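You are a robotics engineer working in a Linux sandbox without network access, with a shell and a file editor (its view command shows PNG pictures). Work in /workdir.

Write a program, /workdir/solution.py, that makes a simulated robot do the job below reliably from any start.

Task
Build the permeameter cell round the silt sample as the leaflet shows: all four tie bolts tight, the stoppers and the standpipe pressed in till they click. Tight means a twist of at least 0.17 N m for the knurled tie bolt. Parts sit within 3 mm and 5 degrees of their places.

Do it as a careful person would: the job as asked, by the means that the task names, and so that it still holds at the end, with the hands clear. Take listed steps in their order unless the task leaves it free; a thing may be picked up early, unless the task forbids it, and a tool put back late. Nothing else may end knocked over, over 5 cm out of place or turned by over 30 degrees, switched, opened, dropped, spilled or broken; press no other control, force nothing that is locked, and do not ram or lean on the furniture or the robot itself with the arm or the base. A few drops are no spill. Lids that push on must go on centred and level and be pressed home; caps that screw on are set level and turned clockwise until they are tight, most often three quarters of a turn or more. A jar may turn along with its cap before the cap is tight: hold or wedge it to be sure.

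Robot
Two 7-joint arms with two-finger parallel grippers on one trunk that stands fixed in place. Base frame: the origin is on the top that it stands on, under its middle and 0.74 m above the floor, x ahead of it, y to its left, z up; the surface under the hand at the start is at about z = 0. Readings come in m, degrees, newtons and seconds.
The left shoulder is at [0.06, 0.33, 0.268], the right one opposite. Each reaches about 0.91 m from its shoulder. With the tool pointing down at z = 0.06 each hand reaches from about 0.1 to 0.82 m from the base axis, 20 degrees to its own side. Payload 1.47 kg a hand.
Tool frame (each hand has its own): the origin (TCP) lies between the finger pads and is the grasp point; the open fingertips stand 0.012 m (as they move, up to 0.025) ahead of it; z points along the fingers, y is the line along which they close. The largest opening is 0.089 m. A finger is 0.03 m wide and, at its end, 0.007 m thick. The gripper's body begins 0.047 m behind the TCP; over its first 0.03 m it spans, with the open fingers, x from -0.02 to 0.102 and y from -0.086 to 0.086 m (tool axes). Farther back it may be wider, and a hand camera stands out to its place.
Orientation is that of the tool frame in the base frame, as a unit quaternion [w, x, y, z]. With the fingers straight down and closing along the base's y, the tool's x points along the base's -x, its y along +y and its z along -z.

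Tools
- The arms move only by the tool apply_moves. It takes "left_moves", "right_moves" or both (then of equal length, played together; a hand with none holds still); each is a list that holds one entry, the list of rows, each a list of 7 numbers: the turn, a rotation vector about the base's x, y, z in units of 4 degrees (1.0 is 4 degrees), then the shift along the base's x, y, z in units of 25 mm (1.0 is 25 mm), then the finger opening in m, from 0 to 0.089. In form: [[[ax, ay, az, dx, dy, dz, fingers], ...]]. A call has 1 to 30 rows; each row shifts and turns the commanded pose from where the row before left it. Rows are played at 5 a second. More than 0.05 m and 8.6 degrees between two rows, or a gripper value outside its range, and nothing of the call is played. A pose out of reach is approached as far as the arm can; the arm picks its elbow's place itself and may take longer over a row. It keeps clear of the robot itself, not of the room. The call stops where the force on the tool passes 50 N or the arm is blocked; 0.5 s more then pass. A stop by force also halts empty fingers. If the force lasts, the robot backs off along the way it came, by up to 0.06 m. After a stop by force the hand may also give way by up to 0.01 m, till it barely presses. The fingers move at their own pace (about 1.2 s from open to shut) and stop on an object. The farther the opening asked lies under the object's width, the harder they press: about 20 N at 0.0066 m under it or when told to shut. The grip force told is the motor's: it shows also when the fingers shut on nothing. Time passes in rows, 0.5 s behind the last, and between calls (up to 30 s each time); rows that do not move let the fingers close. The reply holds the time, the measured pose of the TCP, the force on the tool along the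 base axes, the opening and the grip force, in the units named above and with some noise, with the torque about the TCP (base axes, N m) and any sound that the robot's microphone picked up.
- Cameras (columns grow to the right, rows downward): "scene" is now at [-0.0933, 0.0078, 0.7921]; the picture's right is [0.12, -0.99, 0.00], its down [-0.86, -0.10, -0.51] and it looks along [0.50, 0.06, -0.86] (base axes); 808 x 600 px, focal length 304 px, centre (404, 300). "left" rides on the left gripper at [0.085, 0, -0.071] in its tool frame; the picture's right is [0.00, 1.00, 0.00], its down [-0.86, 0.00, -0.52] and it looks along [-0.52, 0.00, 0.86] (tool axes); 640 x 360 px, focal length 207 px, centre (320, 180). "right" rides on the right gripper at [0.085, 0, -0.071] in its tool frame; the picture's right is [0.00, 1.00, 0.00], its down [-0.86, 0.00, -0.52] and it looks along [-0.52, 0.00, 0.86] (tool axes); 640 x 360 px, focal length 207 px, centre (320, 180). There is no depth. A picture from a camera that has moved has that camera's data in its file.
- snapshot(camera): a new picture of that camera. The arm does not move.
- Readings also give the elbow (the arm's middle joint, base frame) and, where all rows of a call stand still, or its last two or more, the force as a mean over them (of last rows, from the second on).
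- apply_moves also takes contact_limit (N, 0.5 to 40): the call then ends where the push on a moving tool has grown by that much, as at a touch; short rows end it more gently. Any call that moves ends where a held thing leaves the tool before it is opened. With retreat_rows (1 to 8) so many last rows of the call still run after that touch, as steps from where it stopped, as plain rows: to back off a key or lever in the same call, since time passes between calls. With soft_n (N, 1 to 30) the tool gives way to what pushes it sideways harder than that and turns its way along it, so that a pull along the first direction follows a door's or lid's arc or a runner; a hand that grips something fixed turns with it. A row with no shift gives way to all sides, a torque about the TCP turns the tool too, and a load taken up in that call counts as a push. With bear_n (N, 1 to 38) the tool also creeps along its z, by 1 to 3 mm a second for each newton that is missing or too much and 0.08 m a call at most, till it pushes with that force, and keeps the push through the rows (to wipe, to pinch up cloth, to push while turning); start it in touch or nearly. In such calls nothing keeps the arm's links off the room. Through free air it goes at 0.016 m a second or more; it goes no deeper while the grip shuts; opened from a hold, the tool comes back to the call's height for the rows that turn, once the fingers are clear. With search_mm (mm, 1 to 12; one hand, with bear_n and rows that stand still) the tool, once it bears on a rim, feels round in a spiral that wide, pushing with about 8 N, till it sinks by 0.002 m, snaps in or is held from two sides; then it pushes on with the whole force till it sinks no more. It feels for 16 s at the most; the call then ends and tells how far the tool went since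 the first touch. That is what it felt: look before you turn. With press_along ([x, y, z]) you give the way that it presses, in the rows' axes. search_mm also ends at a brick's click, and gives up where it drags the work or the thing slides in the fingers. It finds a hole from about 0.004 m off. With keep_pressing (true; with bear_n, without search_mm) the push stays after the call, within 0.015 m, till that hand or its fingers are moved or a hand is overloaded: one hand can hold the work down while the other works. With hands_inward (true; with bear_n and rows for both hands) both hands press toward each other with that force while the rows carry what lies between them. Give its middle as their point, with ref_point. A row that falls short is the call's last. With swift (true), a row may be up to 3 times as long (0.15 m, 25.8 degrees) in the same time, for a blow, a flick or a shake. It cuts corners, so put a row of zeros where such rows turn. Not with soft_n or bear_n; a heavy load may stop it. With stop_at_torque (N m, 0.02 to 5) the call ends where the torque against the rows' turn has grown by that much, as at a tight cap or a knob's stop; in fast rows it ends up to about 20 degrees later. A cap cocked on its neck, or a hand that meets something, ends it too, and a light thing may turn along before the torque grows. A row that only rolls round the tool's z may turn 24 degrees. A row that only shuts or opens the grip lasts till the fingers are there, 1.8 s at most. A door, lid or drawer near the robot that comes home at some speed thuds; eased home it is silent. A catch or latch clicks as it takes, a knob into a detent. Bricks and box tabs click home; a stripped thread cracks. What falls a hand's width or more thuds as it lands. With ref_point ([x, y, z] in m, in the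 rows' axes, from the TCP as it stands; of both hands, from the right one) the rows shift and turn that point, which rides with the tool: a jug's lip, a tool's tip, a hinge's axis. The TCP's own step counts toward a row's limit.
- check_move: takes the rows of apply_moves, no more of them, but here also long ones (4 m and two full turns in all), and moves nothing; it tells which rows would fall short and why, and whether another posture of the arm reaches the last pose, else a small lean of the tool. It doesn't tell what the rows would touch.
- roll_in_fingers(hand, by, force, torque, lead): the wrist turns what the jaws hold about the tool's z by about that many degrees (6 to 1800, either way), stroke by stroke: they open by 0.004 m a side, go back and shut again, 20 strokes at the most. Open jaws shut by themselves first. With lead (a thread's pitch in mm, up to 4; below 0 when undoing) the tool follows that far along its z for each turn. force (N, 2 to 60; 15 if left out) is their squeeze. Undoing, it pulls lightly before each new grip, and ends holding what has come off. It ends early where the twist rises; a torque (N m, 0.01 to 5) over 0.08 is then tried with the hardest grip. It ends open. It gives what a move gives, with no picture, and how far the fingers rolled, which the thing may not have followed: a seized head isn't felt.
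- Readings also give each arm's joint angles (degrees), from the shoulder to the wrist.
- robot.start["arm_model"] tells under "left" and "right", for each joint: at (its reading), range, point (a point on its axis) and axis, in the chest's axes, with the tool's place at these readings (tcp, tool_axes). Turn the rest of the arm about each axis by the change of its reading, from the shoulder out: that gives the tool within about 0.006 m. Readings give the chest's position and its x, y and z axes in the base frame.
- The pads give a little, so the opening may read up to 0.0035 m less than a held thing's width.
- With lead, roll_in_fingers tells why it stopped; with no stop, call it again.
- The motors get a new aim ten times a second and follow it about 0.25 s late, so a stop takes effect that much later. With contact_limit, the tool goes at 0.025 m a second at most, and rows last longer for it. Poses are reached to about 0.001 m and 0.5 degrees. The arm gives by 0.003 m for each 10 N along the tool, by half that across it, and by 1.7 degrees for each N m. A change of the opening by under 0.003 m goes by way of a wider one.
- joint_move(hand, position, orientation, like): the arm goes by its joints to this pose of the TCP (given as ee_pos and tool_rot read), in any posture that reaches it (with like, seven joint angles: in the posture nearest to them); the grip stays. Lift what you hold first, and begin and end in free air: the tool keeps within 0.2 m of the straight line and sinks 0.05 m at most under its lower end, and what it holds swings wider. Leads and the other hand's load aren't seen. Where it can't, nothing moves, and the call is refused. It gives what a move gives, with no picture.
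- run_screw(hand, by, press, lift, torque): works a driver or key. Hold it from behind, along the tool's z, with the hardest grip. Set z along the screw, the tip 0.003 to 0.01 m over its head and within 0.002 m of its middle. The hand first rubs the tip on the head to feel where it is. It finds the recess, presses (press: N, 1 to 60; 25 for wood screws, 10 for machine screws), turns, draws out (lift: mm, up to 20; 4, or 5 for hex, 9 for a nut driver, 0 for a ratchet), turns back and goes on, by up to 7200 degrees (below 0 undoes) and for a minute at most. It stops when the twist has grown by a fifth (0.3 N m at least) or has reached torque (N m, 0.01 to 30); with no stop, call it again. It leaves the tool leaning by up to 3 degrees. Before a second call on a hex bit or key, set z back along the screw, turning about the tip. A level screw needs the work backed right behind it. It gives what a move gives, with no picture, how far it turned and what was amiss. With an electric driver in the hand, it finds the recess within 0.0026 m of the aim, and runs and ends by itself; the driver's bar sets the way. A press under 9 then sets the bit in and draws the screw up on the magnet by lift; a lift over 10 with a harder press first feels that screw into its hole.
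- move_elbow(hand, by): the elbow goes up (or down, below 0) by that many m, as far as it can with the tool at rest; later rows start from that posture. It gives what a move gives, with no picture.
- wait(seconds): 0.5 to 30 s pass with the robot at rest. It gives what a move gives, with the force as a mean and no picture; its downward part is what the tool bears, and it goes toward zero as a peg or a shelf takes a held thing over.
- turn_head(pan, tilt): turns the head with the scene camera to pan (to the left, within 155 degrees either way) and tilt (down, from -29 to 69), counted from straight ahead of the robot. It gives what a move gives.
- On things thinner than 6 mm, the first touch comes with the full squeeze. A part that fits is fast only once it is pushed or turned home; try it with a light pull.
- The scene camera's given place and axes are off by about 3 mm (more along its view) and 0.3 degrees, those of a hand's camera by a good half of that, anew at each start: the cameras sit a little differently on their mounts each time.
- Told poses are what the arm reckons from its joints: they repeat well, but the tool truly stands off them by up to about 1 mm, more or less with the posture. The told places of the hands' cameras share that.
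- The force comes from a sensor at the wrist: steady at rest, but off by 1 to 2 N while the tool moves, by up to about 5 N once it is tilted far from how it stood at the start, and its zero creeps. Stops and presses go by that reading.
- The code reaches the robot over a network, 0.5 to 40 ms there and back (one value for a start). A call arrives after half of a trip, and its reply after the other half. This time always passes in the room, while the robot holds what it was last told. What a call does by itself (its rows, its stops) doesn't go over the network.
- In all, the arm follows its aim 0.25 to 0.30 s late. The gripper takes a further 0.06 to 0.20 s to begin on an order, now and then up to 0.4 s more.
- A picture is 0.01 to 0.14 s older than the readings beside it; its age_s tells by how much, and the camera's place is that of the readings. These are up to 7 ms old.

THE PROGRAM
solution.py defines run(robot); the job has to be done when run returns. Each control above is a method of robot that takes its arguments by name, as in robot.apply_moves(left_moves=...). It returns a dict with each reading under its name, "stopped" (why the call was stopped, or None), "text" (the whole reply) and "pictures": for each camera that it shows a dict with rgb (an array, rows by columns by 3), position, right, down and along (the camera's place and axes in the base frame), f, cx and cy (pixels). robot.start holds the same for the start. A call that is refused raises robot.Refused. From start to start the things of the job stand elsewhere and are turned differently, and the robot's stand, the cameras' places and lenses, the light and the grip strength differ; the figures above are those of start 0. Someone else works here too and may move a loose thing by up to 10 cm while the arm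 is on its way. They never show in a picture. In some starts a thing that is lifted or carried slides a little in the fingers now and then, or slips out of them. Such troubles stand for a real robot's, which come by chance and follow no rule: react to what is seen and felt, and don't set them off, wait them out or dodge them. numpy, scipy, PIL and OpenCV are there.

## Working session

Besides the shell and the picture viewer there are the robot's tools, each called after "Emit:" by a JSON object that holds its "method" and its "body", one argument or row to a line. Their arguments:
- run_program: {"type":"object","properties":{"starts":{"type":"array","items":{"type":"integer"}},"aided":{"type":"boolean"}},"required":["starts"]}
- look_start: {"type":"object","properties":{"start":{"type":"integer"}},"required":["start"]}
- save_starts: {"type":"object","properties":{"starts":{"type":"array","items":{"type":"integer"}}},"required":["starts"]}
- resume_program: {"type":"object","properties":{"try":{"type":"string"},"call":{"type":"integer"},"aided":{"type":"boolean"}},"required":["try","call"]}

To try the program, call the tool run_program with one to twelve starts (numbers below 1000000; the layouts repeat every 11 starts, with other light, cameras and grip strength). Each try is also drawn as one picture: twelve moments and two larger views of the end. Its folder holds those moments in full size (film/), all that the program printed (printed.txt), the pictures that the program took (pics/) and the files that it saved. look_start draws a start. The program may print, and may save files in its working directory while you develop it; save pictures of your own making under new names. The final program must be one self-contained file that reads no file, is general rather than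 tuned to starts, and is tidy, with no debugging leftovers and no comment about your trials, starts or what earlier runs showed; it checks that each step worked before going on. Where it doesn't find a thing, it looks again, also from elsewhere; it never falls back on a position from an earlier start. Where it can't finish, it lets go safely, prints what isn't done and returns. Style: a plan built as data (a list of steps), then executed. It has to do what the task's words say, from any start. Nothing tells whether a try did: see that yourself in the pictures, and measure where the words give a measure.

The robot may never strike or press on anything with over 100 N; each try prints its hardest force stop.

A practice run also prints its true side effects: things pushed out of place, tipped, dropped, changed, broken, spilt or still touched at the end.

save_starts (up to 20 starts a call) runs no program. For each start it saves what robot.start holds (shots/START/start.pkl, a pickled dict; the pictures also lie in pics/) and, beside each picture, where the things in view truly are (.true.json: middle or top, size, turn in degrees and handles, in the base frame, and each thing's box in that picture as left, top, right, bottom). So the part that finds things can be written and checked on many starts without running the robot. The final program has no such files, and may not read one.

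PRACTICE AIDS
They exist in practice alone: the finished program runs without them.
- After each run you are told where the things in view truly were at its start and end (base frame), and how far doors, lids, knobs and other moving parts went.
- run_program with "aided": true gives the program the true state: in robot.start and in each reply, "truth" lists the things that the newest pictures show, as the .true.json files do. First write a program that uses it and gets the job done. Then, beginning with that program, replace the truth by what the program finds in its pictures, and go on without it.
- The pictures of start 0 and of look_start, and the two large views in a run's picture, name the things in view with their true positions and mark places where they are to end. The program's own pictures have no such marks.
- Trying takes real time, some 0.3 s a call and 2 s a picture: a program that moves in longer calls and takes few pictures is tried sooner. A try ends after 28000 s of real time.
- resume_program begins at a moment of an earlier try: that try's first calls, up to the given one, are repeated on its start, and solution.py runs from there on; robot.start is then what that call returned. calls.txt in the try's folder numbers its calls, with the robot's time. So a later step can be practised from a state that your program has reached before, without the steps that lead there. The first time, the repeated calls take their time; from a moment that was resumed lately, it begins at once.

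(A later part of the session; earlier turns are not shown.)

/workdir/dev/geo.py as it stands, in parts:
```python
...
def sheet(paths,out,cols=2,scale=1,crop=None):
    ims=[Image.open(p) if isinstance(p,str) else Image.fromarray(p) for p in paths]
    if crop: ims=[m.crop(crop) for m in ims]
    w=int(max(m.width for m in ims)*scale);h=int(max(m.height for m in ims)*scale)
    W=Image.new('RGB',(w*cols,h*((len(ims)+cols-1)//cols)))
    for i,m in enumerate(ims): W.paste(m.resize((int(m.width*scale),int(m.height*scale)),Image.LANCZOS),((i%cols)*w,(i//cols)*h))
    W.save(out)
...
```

```bash
cd /workdir; ls -la . dev runs; cat dev/p1_vision.py
```

```text
.:
total 32
drwxr-xr-x  7 agent agent 4096 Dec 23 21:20 .
drwxr-xr-x 22 root  root  4096 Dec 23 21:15 ..
drwxr-xr-x  2 agent agent 4096 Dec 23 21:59 dev
drwxr-xr-x  2 agent agent 4096 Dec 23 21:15 pics
drwxr-xr-x  7 agent agent 4096 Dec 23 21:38 runs
drwxr-xr-x 13 agent agent 4096 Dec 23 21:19 shots
-rw-r--r--  1 agent agent 3111 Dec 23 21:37 solution.py
drwxr-xr-x  3 agent agent 4096 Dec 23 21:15 start0

dev:
total 68
drwxr-xr-x 2 agent agent  4096 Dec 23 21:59 .
drwxr-xr-x 7 agent agent  4096 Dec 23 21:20 ..
-rw-r--r-- 1 agent agent  2200 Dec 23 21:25 geo.py
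-rw-r--r-- 1 agent agent  1818 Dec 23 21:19 lib0.py
-rw-r--r-- 1 agent agent  2217 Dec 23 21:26 lib1.py
-rw-r--r-- 1 agent agent  1698 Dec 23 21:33 m2.py
-rw-r--r-- 1 agent agent   564 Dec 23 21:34 m3.py
-rw-r--r-- 1 agent agent  2328 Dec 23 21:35 m4.py
-rw-r--r-- 1 agent agent  6006 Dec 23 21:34 meas.py
-rw-r--r-- 1 agent agent 22282 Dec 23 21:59 p1_vision.py
-rw-r--r-- 1 agent agent  1510 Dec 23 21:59 t_find.py

runs:
total 28
drwxr-xr-x 7 agent agent 4096 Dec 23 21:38 .
drwxr-xr-x 7 agent agent 4096 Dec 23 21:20 ..
drwxr-xr-x 4 agent agent 4096 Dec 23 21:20 002_start0
drwxr-xr-x 4 agent agent 4096 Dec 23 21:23 003_start0
drwxr-xr-x 4 agent agent 4096 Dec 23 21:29 004_start4
drwxr-xr-x 4 agent agent 4096 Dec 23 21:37 005_start4
drwxr-xr-x 4 agent agent 4096 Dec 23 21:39 006_start4
"""Builds the permeameter cell as its leaflet shows.

Lengths are in mm and angles in degrees; a pose is a 4 x 4 matrix in the robot's base frame.
A part's frame has its origin under the part's middle, z up.  A hand's frame is its tool
frame turned over, so that z points up the fingers and an upright part lies square in it.
"""
from dataclasses import dataclass
from itertools import combinations
from typing import Callable

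import cv2
import numpy as np
from scipy.ndimage import gaussian_filter1d
from scipy.optimize import least_squares
from scipy.spatial.transform import Rotation


class Trouble(Exception):
    """Something did not go as it should."""


# ---------------------------------------------------------------- poses

def pose_at(x=0.0, y=0.0, z=0.0, yaw=0.0, lean_x=0.0, lean_y=0.0):
    pose = np.eye(4)
    turn = Rotation.from_rotvec([lean_x, lean_y, 0], degrees=True) * Rotation.from_euler("z", yaw, degrees=True)
    pose[:3, :3], pose[:3, 3] = turn.as_matrix(), (x, y, z)
    return pose


def numbers_of(pose, near_yaw=0.0):
    """The six arguments of pose_at for a pose, with the yaw nearest to near_yaw."""
    axis = np.cross([0, 0, 1], pose[:3, 2])
    lean = axis / max(np.linalg.norm(axis), 1e-12) * tilt_of(pose)
    flat = Rotation.from_rotvec(-lean, degrees=True).as_matrix() @ pose[:3, :3]
    yaw = np.degrees(np.arctan2(flat[1, 0], flat[0, 0]))
    return np.array([*pose[:3, 3], near_yaw + wrap(yaw - near_yaw), *lean[:2]])


def tilt_of(pose):
    return np.degrees(np.arccos(np.clip(pose[2, 2], -1, 1)))


def yaw_of(pose):
    return numbers_of(pose)[3]


def wrap(angle, period=360.0):
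    return (angle + period / 2) % period - period / 2


def apply(pose, points):
    return np.asarray(points, float) @ pose[:3, :3].T + pose[:3, 3]


def apart(a, b):
    """Level distance between two poses."""
    return float(np.linalg.norm(a[:2, 3] - b[:2, 3]))


inverse = np.linalg.inv


# ---------------------------------------------------------------- shapes

# What grows across an outline toward the part's inside, as weights of red, green and blue.
WARM, LIGHT, DARK = (1, 0, -1), (0.6, 0.6, 0.6), (-0.6, -0.6, -0.6)
TEAL, RED, ANY = (-0.7, 1.4, -0.7), (1, -1, 0), (0, 0, 0)


def against(cue):
    return tuple(-c for c in cue)


def arc(centre, radius, cue, middle=0.0, half=180.0):
    """Outline samples, a row each: point, direction (the inside is on its left) and cue."""
    count = int(np.clip(np.radians(2 * half) * radius / 2.5, 6, 48))
    a = np.radians(middle + half * ((np.arange(count) + 0.5) / count * 2 - 1))
    out = np.stack([np.cos(a), np.sin(a), 0 * a], 1)
    return np.hstack([centre + radius * out, np.cross([0, 0, 1], out), np.tile(cue, (count, 1))])


def line(a, b, cue, spacing=4.0):
    a, b = np.array(a, float), np.array(b, float)
    length = np.linalg.norm(b - a)
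    count = max(2, int(length / spacing))
    points = a + ((np.arange(count) + 0.5) / count)[:, None] * (b - a)
    return np.hstack([points, np.tile([*(b - a) / length, *cue], (count, 1))])


def bearing(eye, x=0.0, y=0.0):
    return np.degrees(np.arctan2(eye[1] - y, eye[0] - x))


def flanks(eye, radius, low, high, cue, x=0.0, y=0.0):
    """The two straight sides of an upright cylinder as the eye sees them."""
    reach = np.hypot(eye[0] - x, eye[1] - y)
    if reach < 1.5 * radius:
        return []
    half, sides = np.degrees(np.arccos(radius / reach)), []
    for sign, heights in ((1, (low, high)), (-1, (high, low))):
        a = np.radians(bearing(eye, x, y) + sign * half)
        sides.append(line(*[(x + radius * np.cos(a), y + radius * np.sin(a), z) for z in heights], cue))
    return sides


def drum(eye, radius, low, high, cue, x=0.0, y=0.0):
    """The whole outline of an upright cylinder."""
    near, reach = bearing(eye, x, y), np.hypot(eye[0] - x, eye[1] - y)
    half = np.degrees(np.arccos(min(1.0, radius / max(reach, 1e-6))))
    edges = [arc((x, y, high), radius, cue, near + 180, 175 - half)]
    if half > 15:
        edges.append(arc((x, y, low), radius, cue, near, half - 5))
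    return edges + flanks(eye, radius, low, high, cue, x, y)


def bore(eye, radius, low, high, cue):
    """The opening that shows through a tube, if any does."""
    near = bearing(eye)
    overlap = np.hypot(eye[0], eye[1]) * (high - low) / (eye[2] - low) / (2 * radius)
    if overlap > 0.9:
        return []
    half = np.degrees(np.arccos(overlap)) - 8
    return [arc((0, 0, high), radius, against(cue), near, half),
            arc((0, 0, low), radius, against(cue), near + 180, half)]


def rectangle(half_x, half_y, z, cue):
    corners = [(half_x, -half_y, z), (half_x, half_y, z), (-half_x, half_y, z), (-half_x, -half_y, z)]
    return [line(a, b, cue) for a, b in zip(corners, corners[1:] + corners[:1])]


def spots(z, *radii):
    """Points on a level face, for a test of its colour."""
    a = np.radians(np.arange(0, 360, 30))
    return np.vstack([np.stack([r * np.cos(a), r * np.sin(a), z + 0 * a], 1) for r in radii])


@dataclass(frozen=True, eq=False)
class Solid:
    """An upright cylinder (half_y is None) or a box, in the frame of a pose."""
    pose: np.ndarray
    low: float
    high: float
    half_x: float
    half_y: float = None

    def gap(self, points):
        """How far points lie outside; below zero inside."""
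        p = apply(inverse(self.pose), points)
        if self.half_y is None:
            sides = [np.hypot(p[..., 0], p[..., 1]) - self.half_x]
        else:
            sides = [abs(p[..., 0]) - self.half_x, abs(p[..., 1]) - self.half_y]
        out = np.stack(sides + [np.maximum(self.low - p[..., 2], p[..., 2] - self.high)])
        return np.linalg.norm(np.maximum(out, 0), axis=0) + np.minimum(out.max(0), 0)

    def moved(self, pose):
        return Solid(pose @ self.pose, self.low, self.high, self.half_x, self.half_y)


def solid(low, high, half_x, half_y=None, x=0.0, y=0.0):
    return Solid(pose_at(x, y), low, high, half_x, half_y)


# ---------------------------------------------------------------- the kit

CORNERS = [(46, 34), (-46, -34), (-46, 34), (46, -34)]      # crosswise, as bolts are tightened
PORT_PITCH = 24
TRAY_FLOOR = 4


@dataclass(frozen=True, eq=False)
class Part:
    name: str
    outline: Callable       # eye in the part's frame -> outline samples
    solids: tuple
    colour: str = None      # the class of colour that its face shows ...
    face: np.ndarray = None  # ... at these points
    stored_at: float = TRAY_FLOOR  # height of its origin in the tray
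    width: float = 0.0      # between the fingers
    tips: float = 0.0       # height of the fingertips over its origin in a grip
    squeeze: float = 7.0    # how far under the width the fingers are told to shut

    @property
    def height(self):
        return max(s.high for s in self.solids)

    @property
    def radius(self):
        return max(np.hypot(s.half_x, s.half_y or 0) for s in self.solids)

    def samples(self, eye):
        return np.vstack(self.outline(eye))

    def body(self, pose):
        return [s.moved(pose) for s in self.solids]


def base_outline(eye):
    return [edge for x, y in CORNERS for edge in drum(eye, 8.7, 20.5, 32.7, WARM, x, y)]


def ring_outline(eye):
    return [arc((0, 0, 55.7), 27, ANY)] + bore(eye, 22.8, 52, 55.7, against(WARM))


def head_outline(eye):
    return (rectangle(58, 46, 15.5, TEAL) + [arc((x, y, 15.5), 5.6, against(TEAL)) for x, y in CORNERS]
            + [arc((k * PORT_PITCH, 0, 37), 7.1, WARM) for k in (-1, 0, 1)])


BASE = Part("base", base_outline, (solid(0, 20, 75, 58), *[solid(20, 33, 9, x=x, y=y) for x, y in CORNERS]),
            stored_at=0)
SOCKET = Part("socket", lambda eye: drum(eye, 8.7, 20.5, 32.7, WARM), (solid(20, 33, 9),),
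              "brass", spots(33, 7), stored_at=0)
STONE = Part("porous stone", lambda eye: drum(eye, 22, 0.4, 12.3, WARM), (solid(0, 13, 22),),
             "stone", spots(13, 8, 17), width=44, tips=5.5, squeeze=5)
GASKET = Part("rubber gasket", lambda eye: drum(eye, 29.1, 0.4, 4.6, DARK) + bore(eye, 22.8, 0.4, 4.6, DARK),
              (solid(0, 5, 29),), "black", spots(5, 26), stored_at=12, width=58, tips=0.5, squeeze=2)
RING = Part("sample ring", ring_outline, (solid(0, 56, 27),), "silt", spots(52, 6, 14), width=54, tips=26)
SPRING = Part("cell spring", lambda eye: drum(eye, 16.7, 0.5, 33.3, LIGHT), (solid(0, 34, 17),),
              width=34, tips=8, squeeze=4)
COLLAR = Part("cell collar", lambda eye: drum(eye, 29.1, 0, 43.6, LIGHT) + bore(eye, 23, 0, 43.6, LIGHT),
              (solid(0, 44, 29),), width=58, tips=16)
HEAD = Part("head plate", head_outline, (solid(4, 16, 58, 46), solid(16, 37, 31, 10)), width=20, tips=17.5)
BUSH = Part("bolt bush", lambda eye: drum(eye, 9.5, 6, 13, LIGHT) + [arc((0, 0, 12.3), 3.2, DARK)],
            (solid(0, 13, 9.5),), "white", spots(13, 7), stored_at=6, width=19, tips=7, squeeze=5)
BOLT = Part("tie bolt", lambda eye: drum(eye, 12.3, 135.5, 147.8, DARK), (solid(135, 148, 12.5), solid(0, 135, 2.5)),
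            "black", spots(148, 4, 9), width=24.6, tips=133)
STOPPER = Part("stopper", lambda eye: drum(eye, 6.6, 9.3, 25, RED), (solid(0, 25, 6.5),),
               "red", spots(25, 3.5), stored_at=8, width=13, tips=11)
PIPE = Part("standpipe", lambda eye: drum(eye, 7.1, 9.2, 23.6, WARM), (solid(0, 148, 7),),
            "brass", spots(17, 3), stored_at=8, width=12, tips=112)


# ---------------------------------------------------------------- pictures

class View:
    """A picture, white-balanced, with its camera; mount corrects the camera's told place."""

    def __init__(self, picture, mount=np.zeros(6), blocks=()):
        self.picture, self.blocks = picture, list(blocks)
        self.focal, self.centre = picture["f"], np.array([picture["cx"], picture["cy"]])
        self.set_mount(mount)
        rgb = np.asarray(picture["rgb"], np.float32)
        some = rgb[::4, ::4].reshape(-1, 3)
        grey = some[(np.ptp(some, axis=1) < 0.22 * some.max(1)) & (some.max(1) < 250) & (some.min(1) > 90)]
        cast = np.median(grey / grey.mean(1, keepdims=True), axis=0) if len(grey) > 50 else np.ones(3)
        self.image = rgb / cast.astype(np.float32)
        self.white = float(np.percentile(some.mean(1), 92))

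    def set_mount(self, mount):
        told = np.array([self.picture[k] for k in ("right", "down", "along")], float)
        self.eye = 1000 * np.asarray(self.picture["position"], float) + mount[:3] @ told
        self.axes = Rotation.from_rotvec(mount[3:], degrees=True).as_matrix().T @ told

    def project(self, points):
        p = (points - self.eye) @ self.axes.T
        return p[..., :2] / np.maximum(p[..., 2:], 1.0) * self.focal + self.centre

    def on_level(self, pixels, z):
        """The points at height z that the pixels show; nan where they look upward."""
        flat = (np.asarray(pixels, float) - self.centre) / self.focal
        rays = np.concatenate([flat, np.ones_like(flat[..., :1])], -1) @ self.axes
        return self.eye + rays * (z - self.eye[2]) / np.where(rays[..., 2:] < -0.05, rays[..., 2:], np.nan)

    def read(self, pixels, image=None):
        image = self.image if image is None else image
        flat = pixels.reshape(-1, 2).astype(np.float32) - 0.5
        padded = np.pad(flat, ((0, -len(flat) % 1024), (0, 0))).reshape(-1, 1024, 2)
        values = cv2.remap(image, padded, None, cv2.INTER_LINEAR, borderMode=cv2.BORDER_REPLICATE)
        return values.reshape(-1, *image.shape[2:])[:len(flat)].reshape(*pixels.shape[:-1], *image.shape[2:])

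    def in_frame(self, pixels):
        return ((pixels > 3) & (pixels < np.array(self.image.shape[1::-1]) - 3)).all(-1)

    def sees(self, points, blocks=()):
        """Which points are in the picture and behind neither the fingers nor the given solids."""
        seen = self.in_frame(self.project(points))
        rays = self.eye - points
        rays /= np.linalg.norm(rays, axis=1, keepdims=True)
        way = points[:, None] + np.arange(2.0, np.linalg.norm(self.eye - points, axis=1).max() - 30, 3.0)[:, None] * rays[:, None]
        for block in [*self.blocks, *blocks]:
            seen &= block.gap(way).min(1, initial=np.inf) > 0.3
        return seen

    def mask(self, colour):
        """The pixels of a class of colour."""
        r, g, b = np.moveaxis(cv2.GaussianBlur(self.image, (0, 0), 1.5 if colour == "stone" else 0.6), 2, 0) + 2
        light, warmth = (r + g + b) / 3 / self.white, (r - b) / (r + b)
        tests = {
            "brass": lambda: (warmth > 0.2) & (g > 0.6 * r) & (g - b > 0.8 * (r - g)),
            "stone": lambda: (warmth > 0.025) & (warmth < 0.22) & (light > 0.4),
            "silt": lambda: (warmth > 0.14) & (g > 0.55 * r) & (g - b < 1.4 * (r - g)) & (light < 0.75),
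            "black": lambda: (light < 0.42) & (abs(warmth) < 0.17) & (abs(r - g) < 0.2 * g),
            "white": lambda: (light > 0.6) & (abs(warmth) < 0.12),
            "red": lambda: (r > 1.6 * g) & (r > 1.5 * b),
            "teal": lambda: (g > 1.45 * r) & (g > 0.85 * b),
            "blue": lambda: (warmth < -0.17) & (b > 1.2 * g),
        }
        return tests[colour]().astype(np.float32)

    def normals(self, points, directions):
        """The pixels of outline points, and the outline's outward normals there."""
        pixels = self.project(points)
        along = self.project(points + 0.1 * directions) - pixels
        along /= np.maximum(np.linalg.norm(along, axis=-1, keepdims=True), 1e-9)
        return pixels, np.stack([-along[..., 1], along[..., 0]], -1)

    def edges(self, pixels, normals, cues, window):
        """For each outline point: how far out along its normal an edge lies, and how strong it is."""
        steps = np.arange(-window - 2, window + 2.01, 0.25)
        sideways = normals[:, None, None, ::-1] * [1, -1] * np.array([-1.0, 0, 1])[:, None]
        strips = self.read(pixels[:, None, None] + steps[:, None, None] * normals[:, None, None] + sideways)
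        slope = -4 * gaussian_filter1d(strips.mean(2), 2.0, axis=1, order=1)[:, 8:-8]
        slope, steps = contrast(slope, cues[:, None]), steps[8:-8]
        best = np.clip(np.argmax(slope * np.exp(-0.5 * (steps / window) ** 2), 1), 1, len(steps) - 2)
        before, peak, after = (slope[np.arange(len(best)), best + k] for k in (-1, 0, 1))
        nudge = np.clip(0.5 * (before - after) / np.minimum(before - 2 * peak + after, -1e-6), -1, 1)
        return steps[best] + 0.25 * nudge, peak

    def agreement(self, points, directions, cues, blur=0.8):
        """How well outline points (..., n, 3) lie on edges of their kind, from -1 to 1 for each."""
        pixels, normals = self.normals(points, directions)
        soft = cv2.GaussianBlur(self.image, (0, 0), blur)
        step = contrast(self.read(pixels - blur * normals, soft) - self.read(pixels + blur * normals, soft), cues)
        return step / (abs(step) + 8) * self.in_frame(pixels)


def contrast(change, cues):
    return np.where(cues.any(-1), (change * cues).sum(-1), np.linalg.norm(change, axis=-1))


# ---------------------------------------------------------------- finding and fitting

ON_LEVEL = (20, 20, 0.15, 0, 0, 0)      # spreads, as the arguments of pose_at: a round part that stands
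TURNING = (20, 20, 0.15, 20, 0, 0)      # a plate that lies flat


@dataclass
class Fit:
    pose: np.ndarray
    match: float            # the share of the visible outline that lies on an edge
    seen: float             # the share of the outline that is visible


def match_outline(view, part, pose, window, blocks=()):
    """The part's visible outline points, with the edge pixel, normal and weight found for each."""
    samples = part.samples(apply(inverse(pose), view.eye))
    seen = view.sees(apply(pose, samples[:, :3]), blocks)
    samples = samples[seen]
    if len(samples) < 6:
        return None
    pixels, normals = view.normals(apply(pose, samples[:, :3]), samples[:, 3:6] @ pose[:3, :3].T)
    offset, strength = view.edges(pixels, normals, samples[:, 6:], window)
    weight = np.clip((strength - 1.5) / 4, 0, 1)
    return samples[:, :3], pixels + offset[:, None] * normals, normals, weight, seen.mean()


def misses(view, pose, matches):
    points, pixels, normals = matches[:3]
    return ((view.project(apply(pose, points)) - pixels) * normals).sum(1)


def fit(view, part, guess, spread, blocks=(), windows=(3.0, 2.0, 1.5), pivot=0.0, start=np.zeros(6)):
    """Moves a guessed pose till the part's outline lies on the picture's edges.

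    spread is how far each of the six numbers may be off, in the guess's frame and about a
    point that lies pivot up the part's axis.
    """
    spread = np.array(spread, float)
    free, change = np.flatnonzero(spread), np.array(start, float)

    def posed(numbers):
        return guess @ pose_at(z=pivot) @ pose_at(*numbers) @ pose_at(z=-pivot)

    for window in windows:
        matches = match_outline(view, part, posed(change), window, blocks)
        if matches is None:
            return Fit(guess, 0.0, 0.0)
        miss = misses(view, posed(change), matches)
        slopes = np.stack([misses(view, posed(change + 0.1 * np.eye(6)[k]), matches) - miss for k in free], 1) / 0.1
        step, prior = np.zeros(len(free)), (0.8 / spread[free]) ** 2
        for scale in np.geomspace(window, 0.4, 6):
            weight = matches[3] / (1 + ((miss + slopes @ step) / scale) ** 2)
            step = -np.linalg.solve(slopes.T @ (weight[:, None] * slopes) + np.diag(prior),
                                    slopes.T @ (weight * miss) + prior * change[free])
        change[free] += step
    return Fit(posed(change), float(np.mean(matches[3] * (abs(miss + slopes @ step) < 0.9))), matches[4])


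def find_round(view, part, z, around, reach, most=6):
    """Places within reach of a point where a round part may stand at height z, as fits, best first."""
    pitch = max(1.0, 0.8 * (view.eye[2] - z - part.height) / view.focal)
    span = np.arange(-reach, reach + pitch, pitch)
    places = np.stack([*np.meshgrid(around[0] + span, around[1] + span), np.full((len(span),) * 2, z)], -1)
    places = places.reshape(-1, 3)
    places = places[view.in_frame(view.project(places + [0, 0, part.height / 2]))]
    share = np.ones(len(places))
    if part.colour and len(places):
        mask = view.mask(part.colour)
        places = places[view.read(view.project(places[:, None] + part.face[::4]), mask).mean(1) > 0.45]
        if len(places):
            share = view.read(view.project(places[:, None] + part.face), mask).mean(1)
    if not len(places):
        return []
    score, to_eye = np.zeros(len(places)), view.eye - places
    distance = np.hypot(to_eye[:, 0], to_eye[:, 1])
    band = (distance // 25).astype(int)
    for k in np.unique(band):
        these = band == k
        samples = part.samples((25 * k + 12.5, 0, to_eye[0, 2]))[::2]
        ahead = to_eye[these] * [1, 1, 0] / np.maximum(distance[these, None], 1e-6)
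        axes = np.stack([ahead, np.cross([0, 0, 1], ahead), np.tile([0, 0, 1.0], (len(ahead), 1))], 1)
        score[these] = view.agreement(places[these, None] + samples[:, :3] @ axes, samples[:, 3:6] @ axes,
                                      samples[:, 6:]).mean(1) * share[these]
    fits = []
    while len(fits) < most and score.max() > 0.12:
        place = places[np.argmax(score)]
        score[np.linalg.norm(places - place, axis=1) < 1.2 * part.radius] = 0
        fits.append(fit(view, part, pose_at(*place), ON_LEVEL, windows=(2.0, 1.5)))
    return sorted(fits, key=lambda f: -f.match)


def blobs(view, colour, z, least_area):
    """The outlines, on the level z, of the patches of a colour that are at least so large."""
    contours, _ = cv2.findContours(view.mask(colour).astype(np.uint8), cv2.RETR_EXTERNAL, cv2.CHAIN_APPROX_NONE)
    outlines = [view.on_level(c[:, 0] + 0.5, z)[:, :2].astype(np.float32) for c in contours]
    return [o for o in outlines if np.isfinite(o).all() and cv2.contourArea(o) >= least_area]


def find_base(view, blocks=()):
    """The base, told by its four brass sockets; None if it does not show."""
    centres = [o.mean(0) for o in blobs(view, "brass", 27, 60) if cv2.contourArea(o) < 900]
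    guesses = []
    for a, b in combinations(centres, 2):
        if abs(np.linalg.norm(b - a) - 2 * np.hypot(*CORNERS[0])) < 8:
            for x, y in CORNERS[1:3]:
                guess = pose_at(*(a + b) / 2, 0, bearing(b - a) - bearing((x, y)))
                sockets = apply(guess, [(*c, 0) for c in CORNERS])[:, None, :2]
                if (np.linalg.norm(sockets - np.array(centres), axis=2).min(1) < 8).sum() >= 3:
                    guesses.append(guess)
    best = max((fit(view, BASE, g, TURNING, blocks, (4.0, 2.5, 1.5)) for g in guesses), key=lambda f: f.match, default=None)
    return best if best and best.match > 0.5 else None


def find_head(view, z):
    """The head plate, told by its colour, as fits, best first."""
    fits = []
    for outline in blobs(view, "teal", z + 16, 5000):
        centre, sides, turn = cv2.minAreaRect(outline)
        if max(sides) < 170:
            guess = pose_at(*centre, z, turn + (90 if sides[0] < sides[1] else 0))
            fits.append(fit(view, HEAD, guess, TURNING, windows=(8.0, 5.0, 3.0, 2.0, 1.5)))
    return sorted(fits, key=lambda f: -f.match)


def calibrate(views, base):
    """The camera's mount and the base's pose that agree best with views of the base from several sides."""
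    spread = np.array([2, 2, 4, 0.2, 0.2, 0.2])
    poses = [fit(v, BASE, base, (20, 20, 5, 20, 0, 0), windows=(6.0, 4.0, 2.0, 1.5, 1.5)).pose for v in views]
    matches = [match_outline(v, BASE, pose, 1.5) for v, pose in zip(views, poses)]
    if any(m is None for m in matches):
        raise Trouble("the base does not show in every view")

    def residuals(x):
        for view in views:
            view.set_mount(x[:6])
        pose = pose_at(x[6], x[7], 0, x[8])
        return np.concatenate([misses(v, pose, m) * m[3] for v, m in zip(views, matches)] + [2.0 * x[:6] / spread])

    first = least_squares(residuals, np.r_[np.zeros(6), base[:2, 3], yaw_of(base)], loss="soft_l1", f_scale=0.5)
    if np.median(abs(residuals(first.x))) > 0.5:
        raise Trouble("the views of the base do not agree")
    return first.x[:6], pose_at(first.x[6], first.x[7], 0, first.x[8])
```

```bash
cd /workdir; cat dev/lib1.py; cat dev/t_find.py; cat dev/geo.py; cat solution.py | tail -60
```

```text
import numpy as np, time, json
from scipy.spatial.transform import Rotation as Rot
def q2R(q): return Rot.from_quat([q[1],q[2],q[3],q[0]]).as_matrix()
DOWN=np.array([[-1,0,0],[0,1,0],[0,0,-1.]])
def rot(yaw,lean=(0,0)): return Rot.from_rotvec([lean[0],lean[1],0],degrees=True).as_matrix()@Rot.from_euler('z',yaw,degrees=True).as_matrix()@DOWN
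CAM=np.array([0.085,0,-0.071]); AL=np.array([-0.5176,0,0.8556])
class Bot:
    def __init__(s,robot):
        s.r=robot; s.last=robot.start; s.n=0; s.log=[]
        s.c={h:np.array([*robot.start[h+'_ee_pos'],0,0,0.]) for h in('left','right')}
        s.g={h:0.089 for h in('left','right')}
    def move(s,h,p=None,yaw=None,lean=None,g=None,step=0.04,astep=8,still=0,**kw):
        a=s.c[h].copy(); b=a.copy()
        if p is not None: b[:3]=p
        if yaw is not None: b[3]=yaw
        if lean is not None: b[4:]=lean
        if g is not None: s.g[h]=g
        n=int(max(1,np.ceil(np.linalg.norm((b-a)[:3])/step),np.ceil((abs(b[3]-a[3])+np.linalg.norm((b-a)[4:]))/astep)))
        P=[a+(b-a)*i/n for i in range(n+1)]+[b]*still
        rows=[[float(x) for x in (*(Rot.from_matrix(rot(v[3],v[4:])@rot(u[3],u[4:]).T).as_rotvec(degrees=True)/4),*((v-u)[:3]/0.025),s.g[h])] for u,v in zip(P,P[1:])]
        s.c[h]=b
        for i in range(0,len(rows),30):
            s.last=s.r.apply_moves(**{h+'_moves':[rows[i:i+30]]},**kw)
            if s.last['stopped']: print('STOP',s.last['stopped']); s.c[h][:3]=s.last[h+'_ee_pos']; break
        return s.last
    def err(s,h):
        c=s.c[h]; return np.round((np.array(s.last[h+'_ee_pos'])-c[:3])*1000,1), np.round(Rot.from_matrix(q2R(s.last[h+'_tool_rot'])@rot(c[3],c[4:]).T).as_rotvec(degrees=True),2)
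    def snap(s,c,tag=''):
        r=s.r.snapshot(camera=c); 
        s.log.append({'tag':tag,'cam':c,'pic':r['pictures'][c],'read':{k:v for k,v in s.last.items() if k not in('pictures','text')}})
        return r['pictures'][c]
    def view(s,h,tgt,dist,yaw,lean=(0,0),tag=''):
        p=np.array(tgt)-rot(yaw,lean)@(CAM+AL*dist)
        s.move(h,p,yaw,lean,still=4); print(tag,h,np.round(p,3),*s.err(h),s.last[h+'_joint angles']); s.snap(h,tag)
    def save(s):
        import pickle; pickle.dump(s.log,open('log.pkl','wb'))
import sys,pickle,json,glob,time
from p1_vision import *
np.set_printoptions(precision=2,suppress=True,linewidth=160)
L=pickle.load(open('../runs/004_start4/log.pkl','rb'))
V=[View(l['pic']) for l in L]
t=time.time(); f=find_base(V[11]); print(numbers_of(f.pose),f.match,time.time()-t)
for idx in ((11,8,13),(11,6,10),(11,7,9,12),range(6,14)):
    t=time.time(); m,b=calibrate([View(L[i]['pic']) for i in idx],f.pose); print(m,numbers_of(b),time.time()-t)
names={'porous stone':STONE,'rubber gasket':GASKET,'sample ring':RING,'cell spring':SPRING,'cell collar':COLLAR,'bolt bush':BUSH,'knurled tie bolt':BOLT,'st':STOPPER,'pipe':PIPE}
for s in (1,2,4,6,7,10):
    d=pickle.load(open(f'../shots/{s}/start.pkl','rb')); T=json.load(open(f'../shots/{s}/pics/000_scene.true.json'))['things']
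    print('start',s,[ (c,None if (f:=find_base(View(d['pictures'][c]))) is None else round(f.match,2)) for c in ('scene','left','right')], [round(f.match,2) for f in find_head(View(d['pictures']['left']),4)])
    for n,p in names.items():
        cam='right' if p in(STONE,GASKET,RING,SPRING,COLLAR) else 'left'
        v=View(d['pictures'][cam]); tr=np.array([t['centre'][:2] for t in T if t['name']==n] or [[0,0]])*1000
        c=[t for t in T if t['name']==('sample ring' if cam=='right' else 'bolt bush')][0]['centre']
        t=time.time(); F=find_round(v,p,p.stored_at,(470,c[1]*1000),200)
        print('  ',n,round(time.time()-t,1),[(round(f.match,2),int(np.linalg.norm(tr-f.pose[:2,3],axis=1).min())) for f in F])
import json,numpy as np,cv2
from PIL import Image
class Cam:
        if isinstance(path,dict): d=path; s.rgb=d['rgb']
        else:
            d=json.load(open(path+'.json')); s.rgb=np.array(Image.open(path+'.png').convert('RGB'))
        s.d=dict(d,rgb=s.rgb)
        s.p=np.array(d['position']); s.R=np.array([d['right'],d['down'],d['along']]); s.f=d['f']; s.c=np.array([d['cx'],d['cy']])
    def ray(s,u,v): 
        r=s.R.T@np.array([(u-s.c[0])/s.f,(v-s.c[1])/s.f,1]); return r/np.linalg.norm(r)
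    def onz(s,u,v,z):
        r=s.ray(u,v); return s.p+r*(z-s.p[2])/r[2]
    def proj(s,P):
        q=(np.asarray(P)-s.p)@s.R.T; return q[...,:2]/q[...,2:]*s.f+s.c
    def ortho(s,o,ex,ey,w,h,res):
        u=(np.arange(int(w/res))+.5)*res-w/2; v=(np.arange(int(h/res))+.5)*res-h/2
        P=np.array(o)+u[None,:,None]*np.array(ex)+v[:,None,None]*np.array(ey)
        uv=(s.proj(P)-0.5).astype(np.float32)
        return cv2.remap(s.rgb,uv[...,0],uv[...,1],cv2.INTER_CUBIC)
def tri(obs):
    A=np.zeros((3,3));b=np.zeros(3)
    for c,u,v in obs:
        r=c.ray(u,v);M=np.eye(3)-np.outer(r,r);A+=M;b+=M@c.p
    return np.linalg.solve(A,b)
def sheet(paths,out,cols=2,scale=1,crop=None):
    ims=[Image.open(p) if isinstance(p,str) else Image.fromarray(p) for p in paths]
    if crop: ims=[m.crop(crop) for m in ims]
    w=int(max(m.width for m in ims)*scale);h=int(max(m.height for m in ims)*scale)
    W=Image.new('RGB',(w*cols,h*((len(ims)+cols-1)//cols)))
    for i,m in enumerate(ims): W.paste(m.resize((int(m.width*scale),int(m.height*scale)),Image.LANCZOS),((i%cols)*w,(i//cols)*h))
    W.save(out)
def grid(img,res,step=0.01,w=None,h=None,label=None):
    img=np.ascontiguousarray(img); H,W=img.shape[:2]
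    for k in range(-30,31):
        x=int(round(W/2+k*step/res)); y=int(round(H/2+k*step/res))
        c=(255,255,0) if k==0 else (0,255,0)
        ov=img.copy(); cv2.line(ov,(x,0),(x,H),c,1); cv2.line(ov,(0,y),(W,y),c,1)
        img=cv2.addWeighted(ov,0.3,img,0.7,0)
    if label: cv2.putText(img,label,(5,15),0,0.5,(255,255,255),1)
    return img
def axes(yaw):
    a=np.radians(yaw); return np.array([np.cos(a),np.sin(a),0]),np.array([np.sin(a),-np.cos(a),0])
import numpy as np, time, json
from scipy.spatial.transform import Rotation as Rot
def q2R(q): return Rot.from_quat([q[1],q[2],q[3],q[0]]).as_matrix()
DOWN=np.array([[-1,0,0],[0,1,0],[0,0,-1.]])
def rot(yaw,lean=(0,0)): return Rot.from_rotvec([lean[0],lean[1],0],degrees=True).as_matrix()@Rot.from_euler('z',yaw,degrees=True).as_matrix()@DOWN
CAM=np.array([0.085,0,-0.071]); AL=np.array([-0.5176,0,0.8556])
class Bot:
    def __init__(s,robot):
        s.r=robot; s.last=robot.start; s.n=0; s.log=[]
        s.c={h:np.array([*robot.start[h+'_ee_pos'],0,0,0.]) for h in('left','right')}
        s.g={h:0.089 for h in('left','right')}
    def move(s,h,p=None,yaw=None,lean=None,g=None,step=0.04,astep=8,still=0,**kw):
        a=s.c[h].copy(); b=a.copy()
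        if p is not None: b[:3]=p
        if yaw is not None: b[3]=yaw
        if lean is not None: b[4:]=lean
        if g is not None: s.g[h]=g
        n=int(max(1,np.ceil(np.linalg.norm((b-a)[:3])/step),np.ceil((abs(b[3]-a[3])+np.linalg.norm((b-a)[4:]))/astep)))
        P=[a+(b-a)*i/n for i in range(n+1)]+[b]*still
        rows=[[float(x) for x in (*(Rot.from_matrix(rot(v[3],v[4:])@rot(u[3],u[4:]).T).as_rotvec(degrees=True)/4),*((v-u)[:3]/0.025),s.g[h])] for u,v in zip(P,P[1:])]
        s.c[h]=b
        for i in range(0,len(rows),30):
            s.last=s.r.apply_moves(**{h+'_moves':[rows[i:i+30]]},**kw)
            if s.last['stopped']: print('STOP',s.last['stopped']); s.c[h][:3]=s.last[h+'_ee_pos']; break
        return s.last
    def err(s,h):
        c=s.c[h]; return np.round((np.array(s.last[h+'_ee_pos'])-c[:3])*1000,1), np.round(Rot.from_matrix(q2R(s.last[h+'_tool_rot'])@rot(c[3],c[4:]).T).as_rotvec(degrees=True),2)
    def snap(s,c,tag=''):
        r=s.r.snapshot(camera=c); 
        s.log.append({'tag':tag,'cam':c,'pic':r['pictures'][c],'read':{k:v for k,v in s.last.items() if k not in('pictures','text')}})
        return r['pictures'][c]
    def view(s,h,tgt,dist,yaw,lean=(0,0),tag=''):
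        p=np.array(tgt)-rot(yaw,lean)@(CAM+AL*dist)
        s.move(h,p,yaw,lean,still=4); print(tag,h,np.round(p,3),*s.err(h),s.last[h+'_joint angles']); s.snap(h,tag)
    def save(s):
        import pickle; pickle.dump(s.log,open('log.pkl','wb'))
def run(robot):
    b=Bot(robot); h='right'
    b.move(h,[0.45,-0.2,0.3],-90); b.move(h,[0.56,-0.06,0.15],still=3)
    def series(tag,ds,n=1,still=1,**kw):
        p=np.array(b.last[h+'_ee_pos']); E=[]
        for d in ds:
            d=np.array(d,float)/1000
            rows=[[0,0,0,*[float(x) for x in d/n/0.025],0.089]]*n+[[0,0,0,0,0,0,0.089]]*still
            b.last=robot.apply_moves(right_moves=[rows],**kw); p=p+d
            E.append((np.array(b.last[h+'_ee_pos'])-p)*1000)
        print(tag); print(np.round(np.array(E).T,1))
    np.set_printoptions(linewidth=200,suppress=True)
    series('zero',[[0,0,0]]*5)
    series('x0.1',[[0.1,0,0]]*12)
    series('x0.5',[[0.5,0,0],[-0.5,0,0]]*6)
    series('z10',[[0,0,-10],[0,0,10]]*7)
    series('z10n8',[[0,0,-10],[0,0,10]]*5,n=8)
    series('z10cl',[[0,0,-10],[0,0,10]]*5,contact_limit=3)
    series('bear',[[0,0,0]]*4,still=1,bear_n=2)
```

View /workdir/start0/pics/000_scene.png

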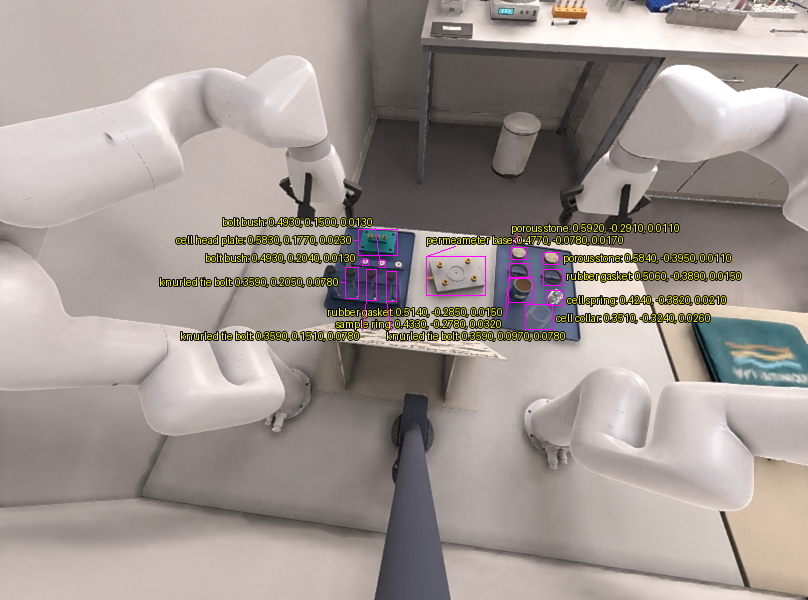

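```bash
cd /workdir/dev; python -c "
import pickle,geo
L=pickle.load(open('../runs/004_start4/log.pkl','rb'))
print([(i,l['tag'],l['cam']) for i,l in enumerate(L)])
geo.sheet([L[i]['pic']['rgb'] for i in (8,11,15,18,24,27)],'/tmp/s1.png',cols=2,scale=1.3)
"; cat ../shots/4/pics/000_scene.true.json | head -c 1500; ls ../runs/*/pics | head -80
```

```text
[(0, 'grip_side', 'left'), (1, 'grip_front89', 'left'), (2, 'grip_front0.06', 'left'), (3, 'grip_front0.035', 'left'), (4, 'grip_front0.02', 'left'), (5, 'grip_front0.0', 'left'), (6, 'base', 'right'), (7, 'base', 'right'), (8, 'base', 'right'), (9, 'base', 'right'), (10, 'base', 'right'), (11, 'base', 'right'), (12, 'base', 'right'), (13, 'base', 'right'), (14, 'rt', 'right'), (15, 'rt', 'right'), (16, 'rt', 'right'), (17, 'rt', 'right'), (18, 'rt', 'right'), (19, 'rt', 'right'), (20, 'rt', 'right'), (21, 'rtside', 'right'), (22, 'rtside', 'right'), (23, 'lt', 'left'), (24, 'lt', 'left'), (25, 'lt', 'left'), (26, 'lt', 'left'), (27, 'lt', 'left'), (28, 'lt', 'left'), (29, 'lt', 'left'), (30, 'lt', 'left'), (31, 'ltside', 'left')]
{"time_s": 0.0, "things": [{"name": "permeameter base", "centre": [0.405, -0.064, 0.017], "size": [0.172, 0.116, 0.033], "yaw": 85.0, "tilt": 0, "foot_top_z": [0.0, 0.033], "box": [375, 303, 433, 339]}, {"name": "porous stone", "centre": [0.588, -0.244, 0.011], "size": [0.044, 0.044, 0.013], "yaw": 91.0, "tilt": 0, "foot_top_z": [0.004, 0.017], "box": [443, 266, 456, 277]}, {"name": "rubber gasket", "centre": [0.51, -0.246, 0.015], "size": [0.058, 0.058, 0.005], "yaw": 91.0, "tilt": 0, "foot_top_z": [0.012, 0.017], "box": [446, 281, 464, 296]}, {"name": "sample ring", "centre": [0.428, -0.248, 0.032], "size": [0.054, 0.054, 0.056], "yaw": 91.0, "tilt": 0, "foot_top_z": [0.004, 0.06], "box": [452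, 293, 472, 318]}, {"name": "porous stone", "centre": [0.591, -0.348, 0.011], "size": [0.044, 0.044, 0.013], "yaw": 91.0, "tilt": 0, "foot_top_z": [0.004, 0.017], "box": [472, 263, 485, 274]}, {"name": "rubber gasket", "centre": [0.513, -0.35, 0.015], "size": [0.058, 0.058, 0.005], "yaw": 91.0, "tilt": 0, "foot_top_z": [0.012, 0.017], "box": [477, 278, 494, 292]}, {"name": "cell spring", "centre": [0.431, -0.352, 0.021], "size": [0.034, 0.034, 0.034], "yaw": 91.0, "tilt": 0, "foot_top_z": [0.004, 0.038], "box": [487, 296, 500, 311]}, {"name": "cell collar", "centre": [0.352, -0.302, 0.026], "size": [0.058, 0.058, 0.044], "yaw": 91.0, "tilt": 0, "foot_top_z": [0.004, 0.048], "box": [474, 315, 497, 338]}, {"name": "cell head plate", "centre": [0.585, 0.193, 0.023], "size": [0.116, 0.092,../runs/002_start0/pics:
000_left.json
000_left.png
000_right.json
000_right.png
000_scene.json
000_scene.png
008_left.json
008_left.png
010_left.json
010_left.png
012_left.json
012_left.png

../runs/003_start0/pics:
000_left.json
000_left.png
000_right.json
000_right.png
000_scene.json
000_scene.png
006_left.json
006_left.png
008_left.json
008_left.png
011_left.json
011_left.png
013_left.json
013_left.png
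015_left.json
015_left.png
017_left.json
017_left.png
021_left.json
021_left.png
023_left.json
023_left.png
026_left.json
026_left.png
028_left.json
028_left.png
031_left.json
031_left.png
034_left.json
034_left.png
037_left.json
037_left.png
041_right.json
041_right.png
043_right.json
043_right.png
045_right.json
045_right.png
048_right.json
048_right.png
051_right.json
051_right.png
053_right.json
053_right.png
057_right.json
057_right.png
059_right.json
059_right.png

../runs/004_start4/pics:
000_left.json
000_left.png
000_right.json
000_right.png
000_scene.json
000_scene.png
009_left.json
009_left.png
012_left.json
012_left.png
015_left.json
015_left.png
019_left.json
019_left.png
022_left.json
```

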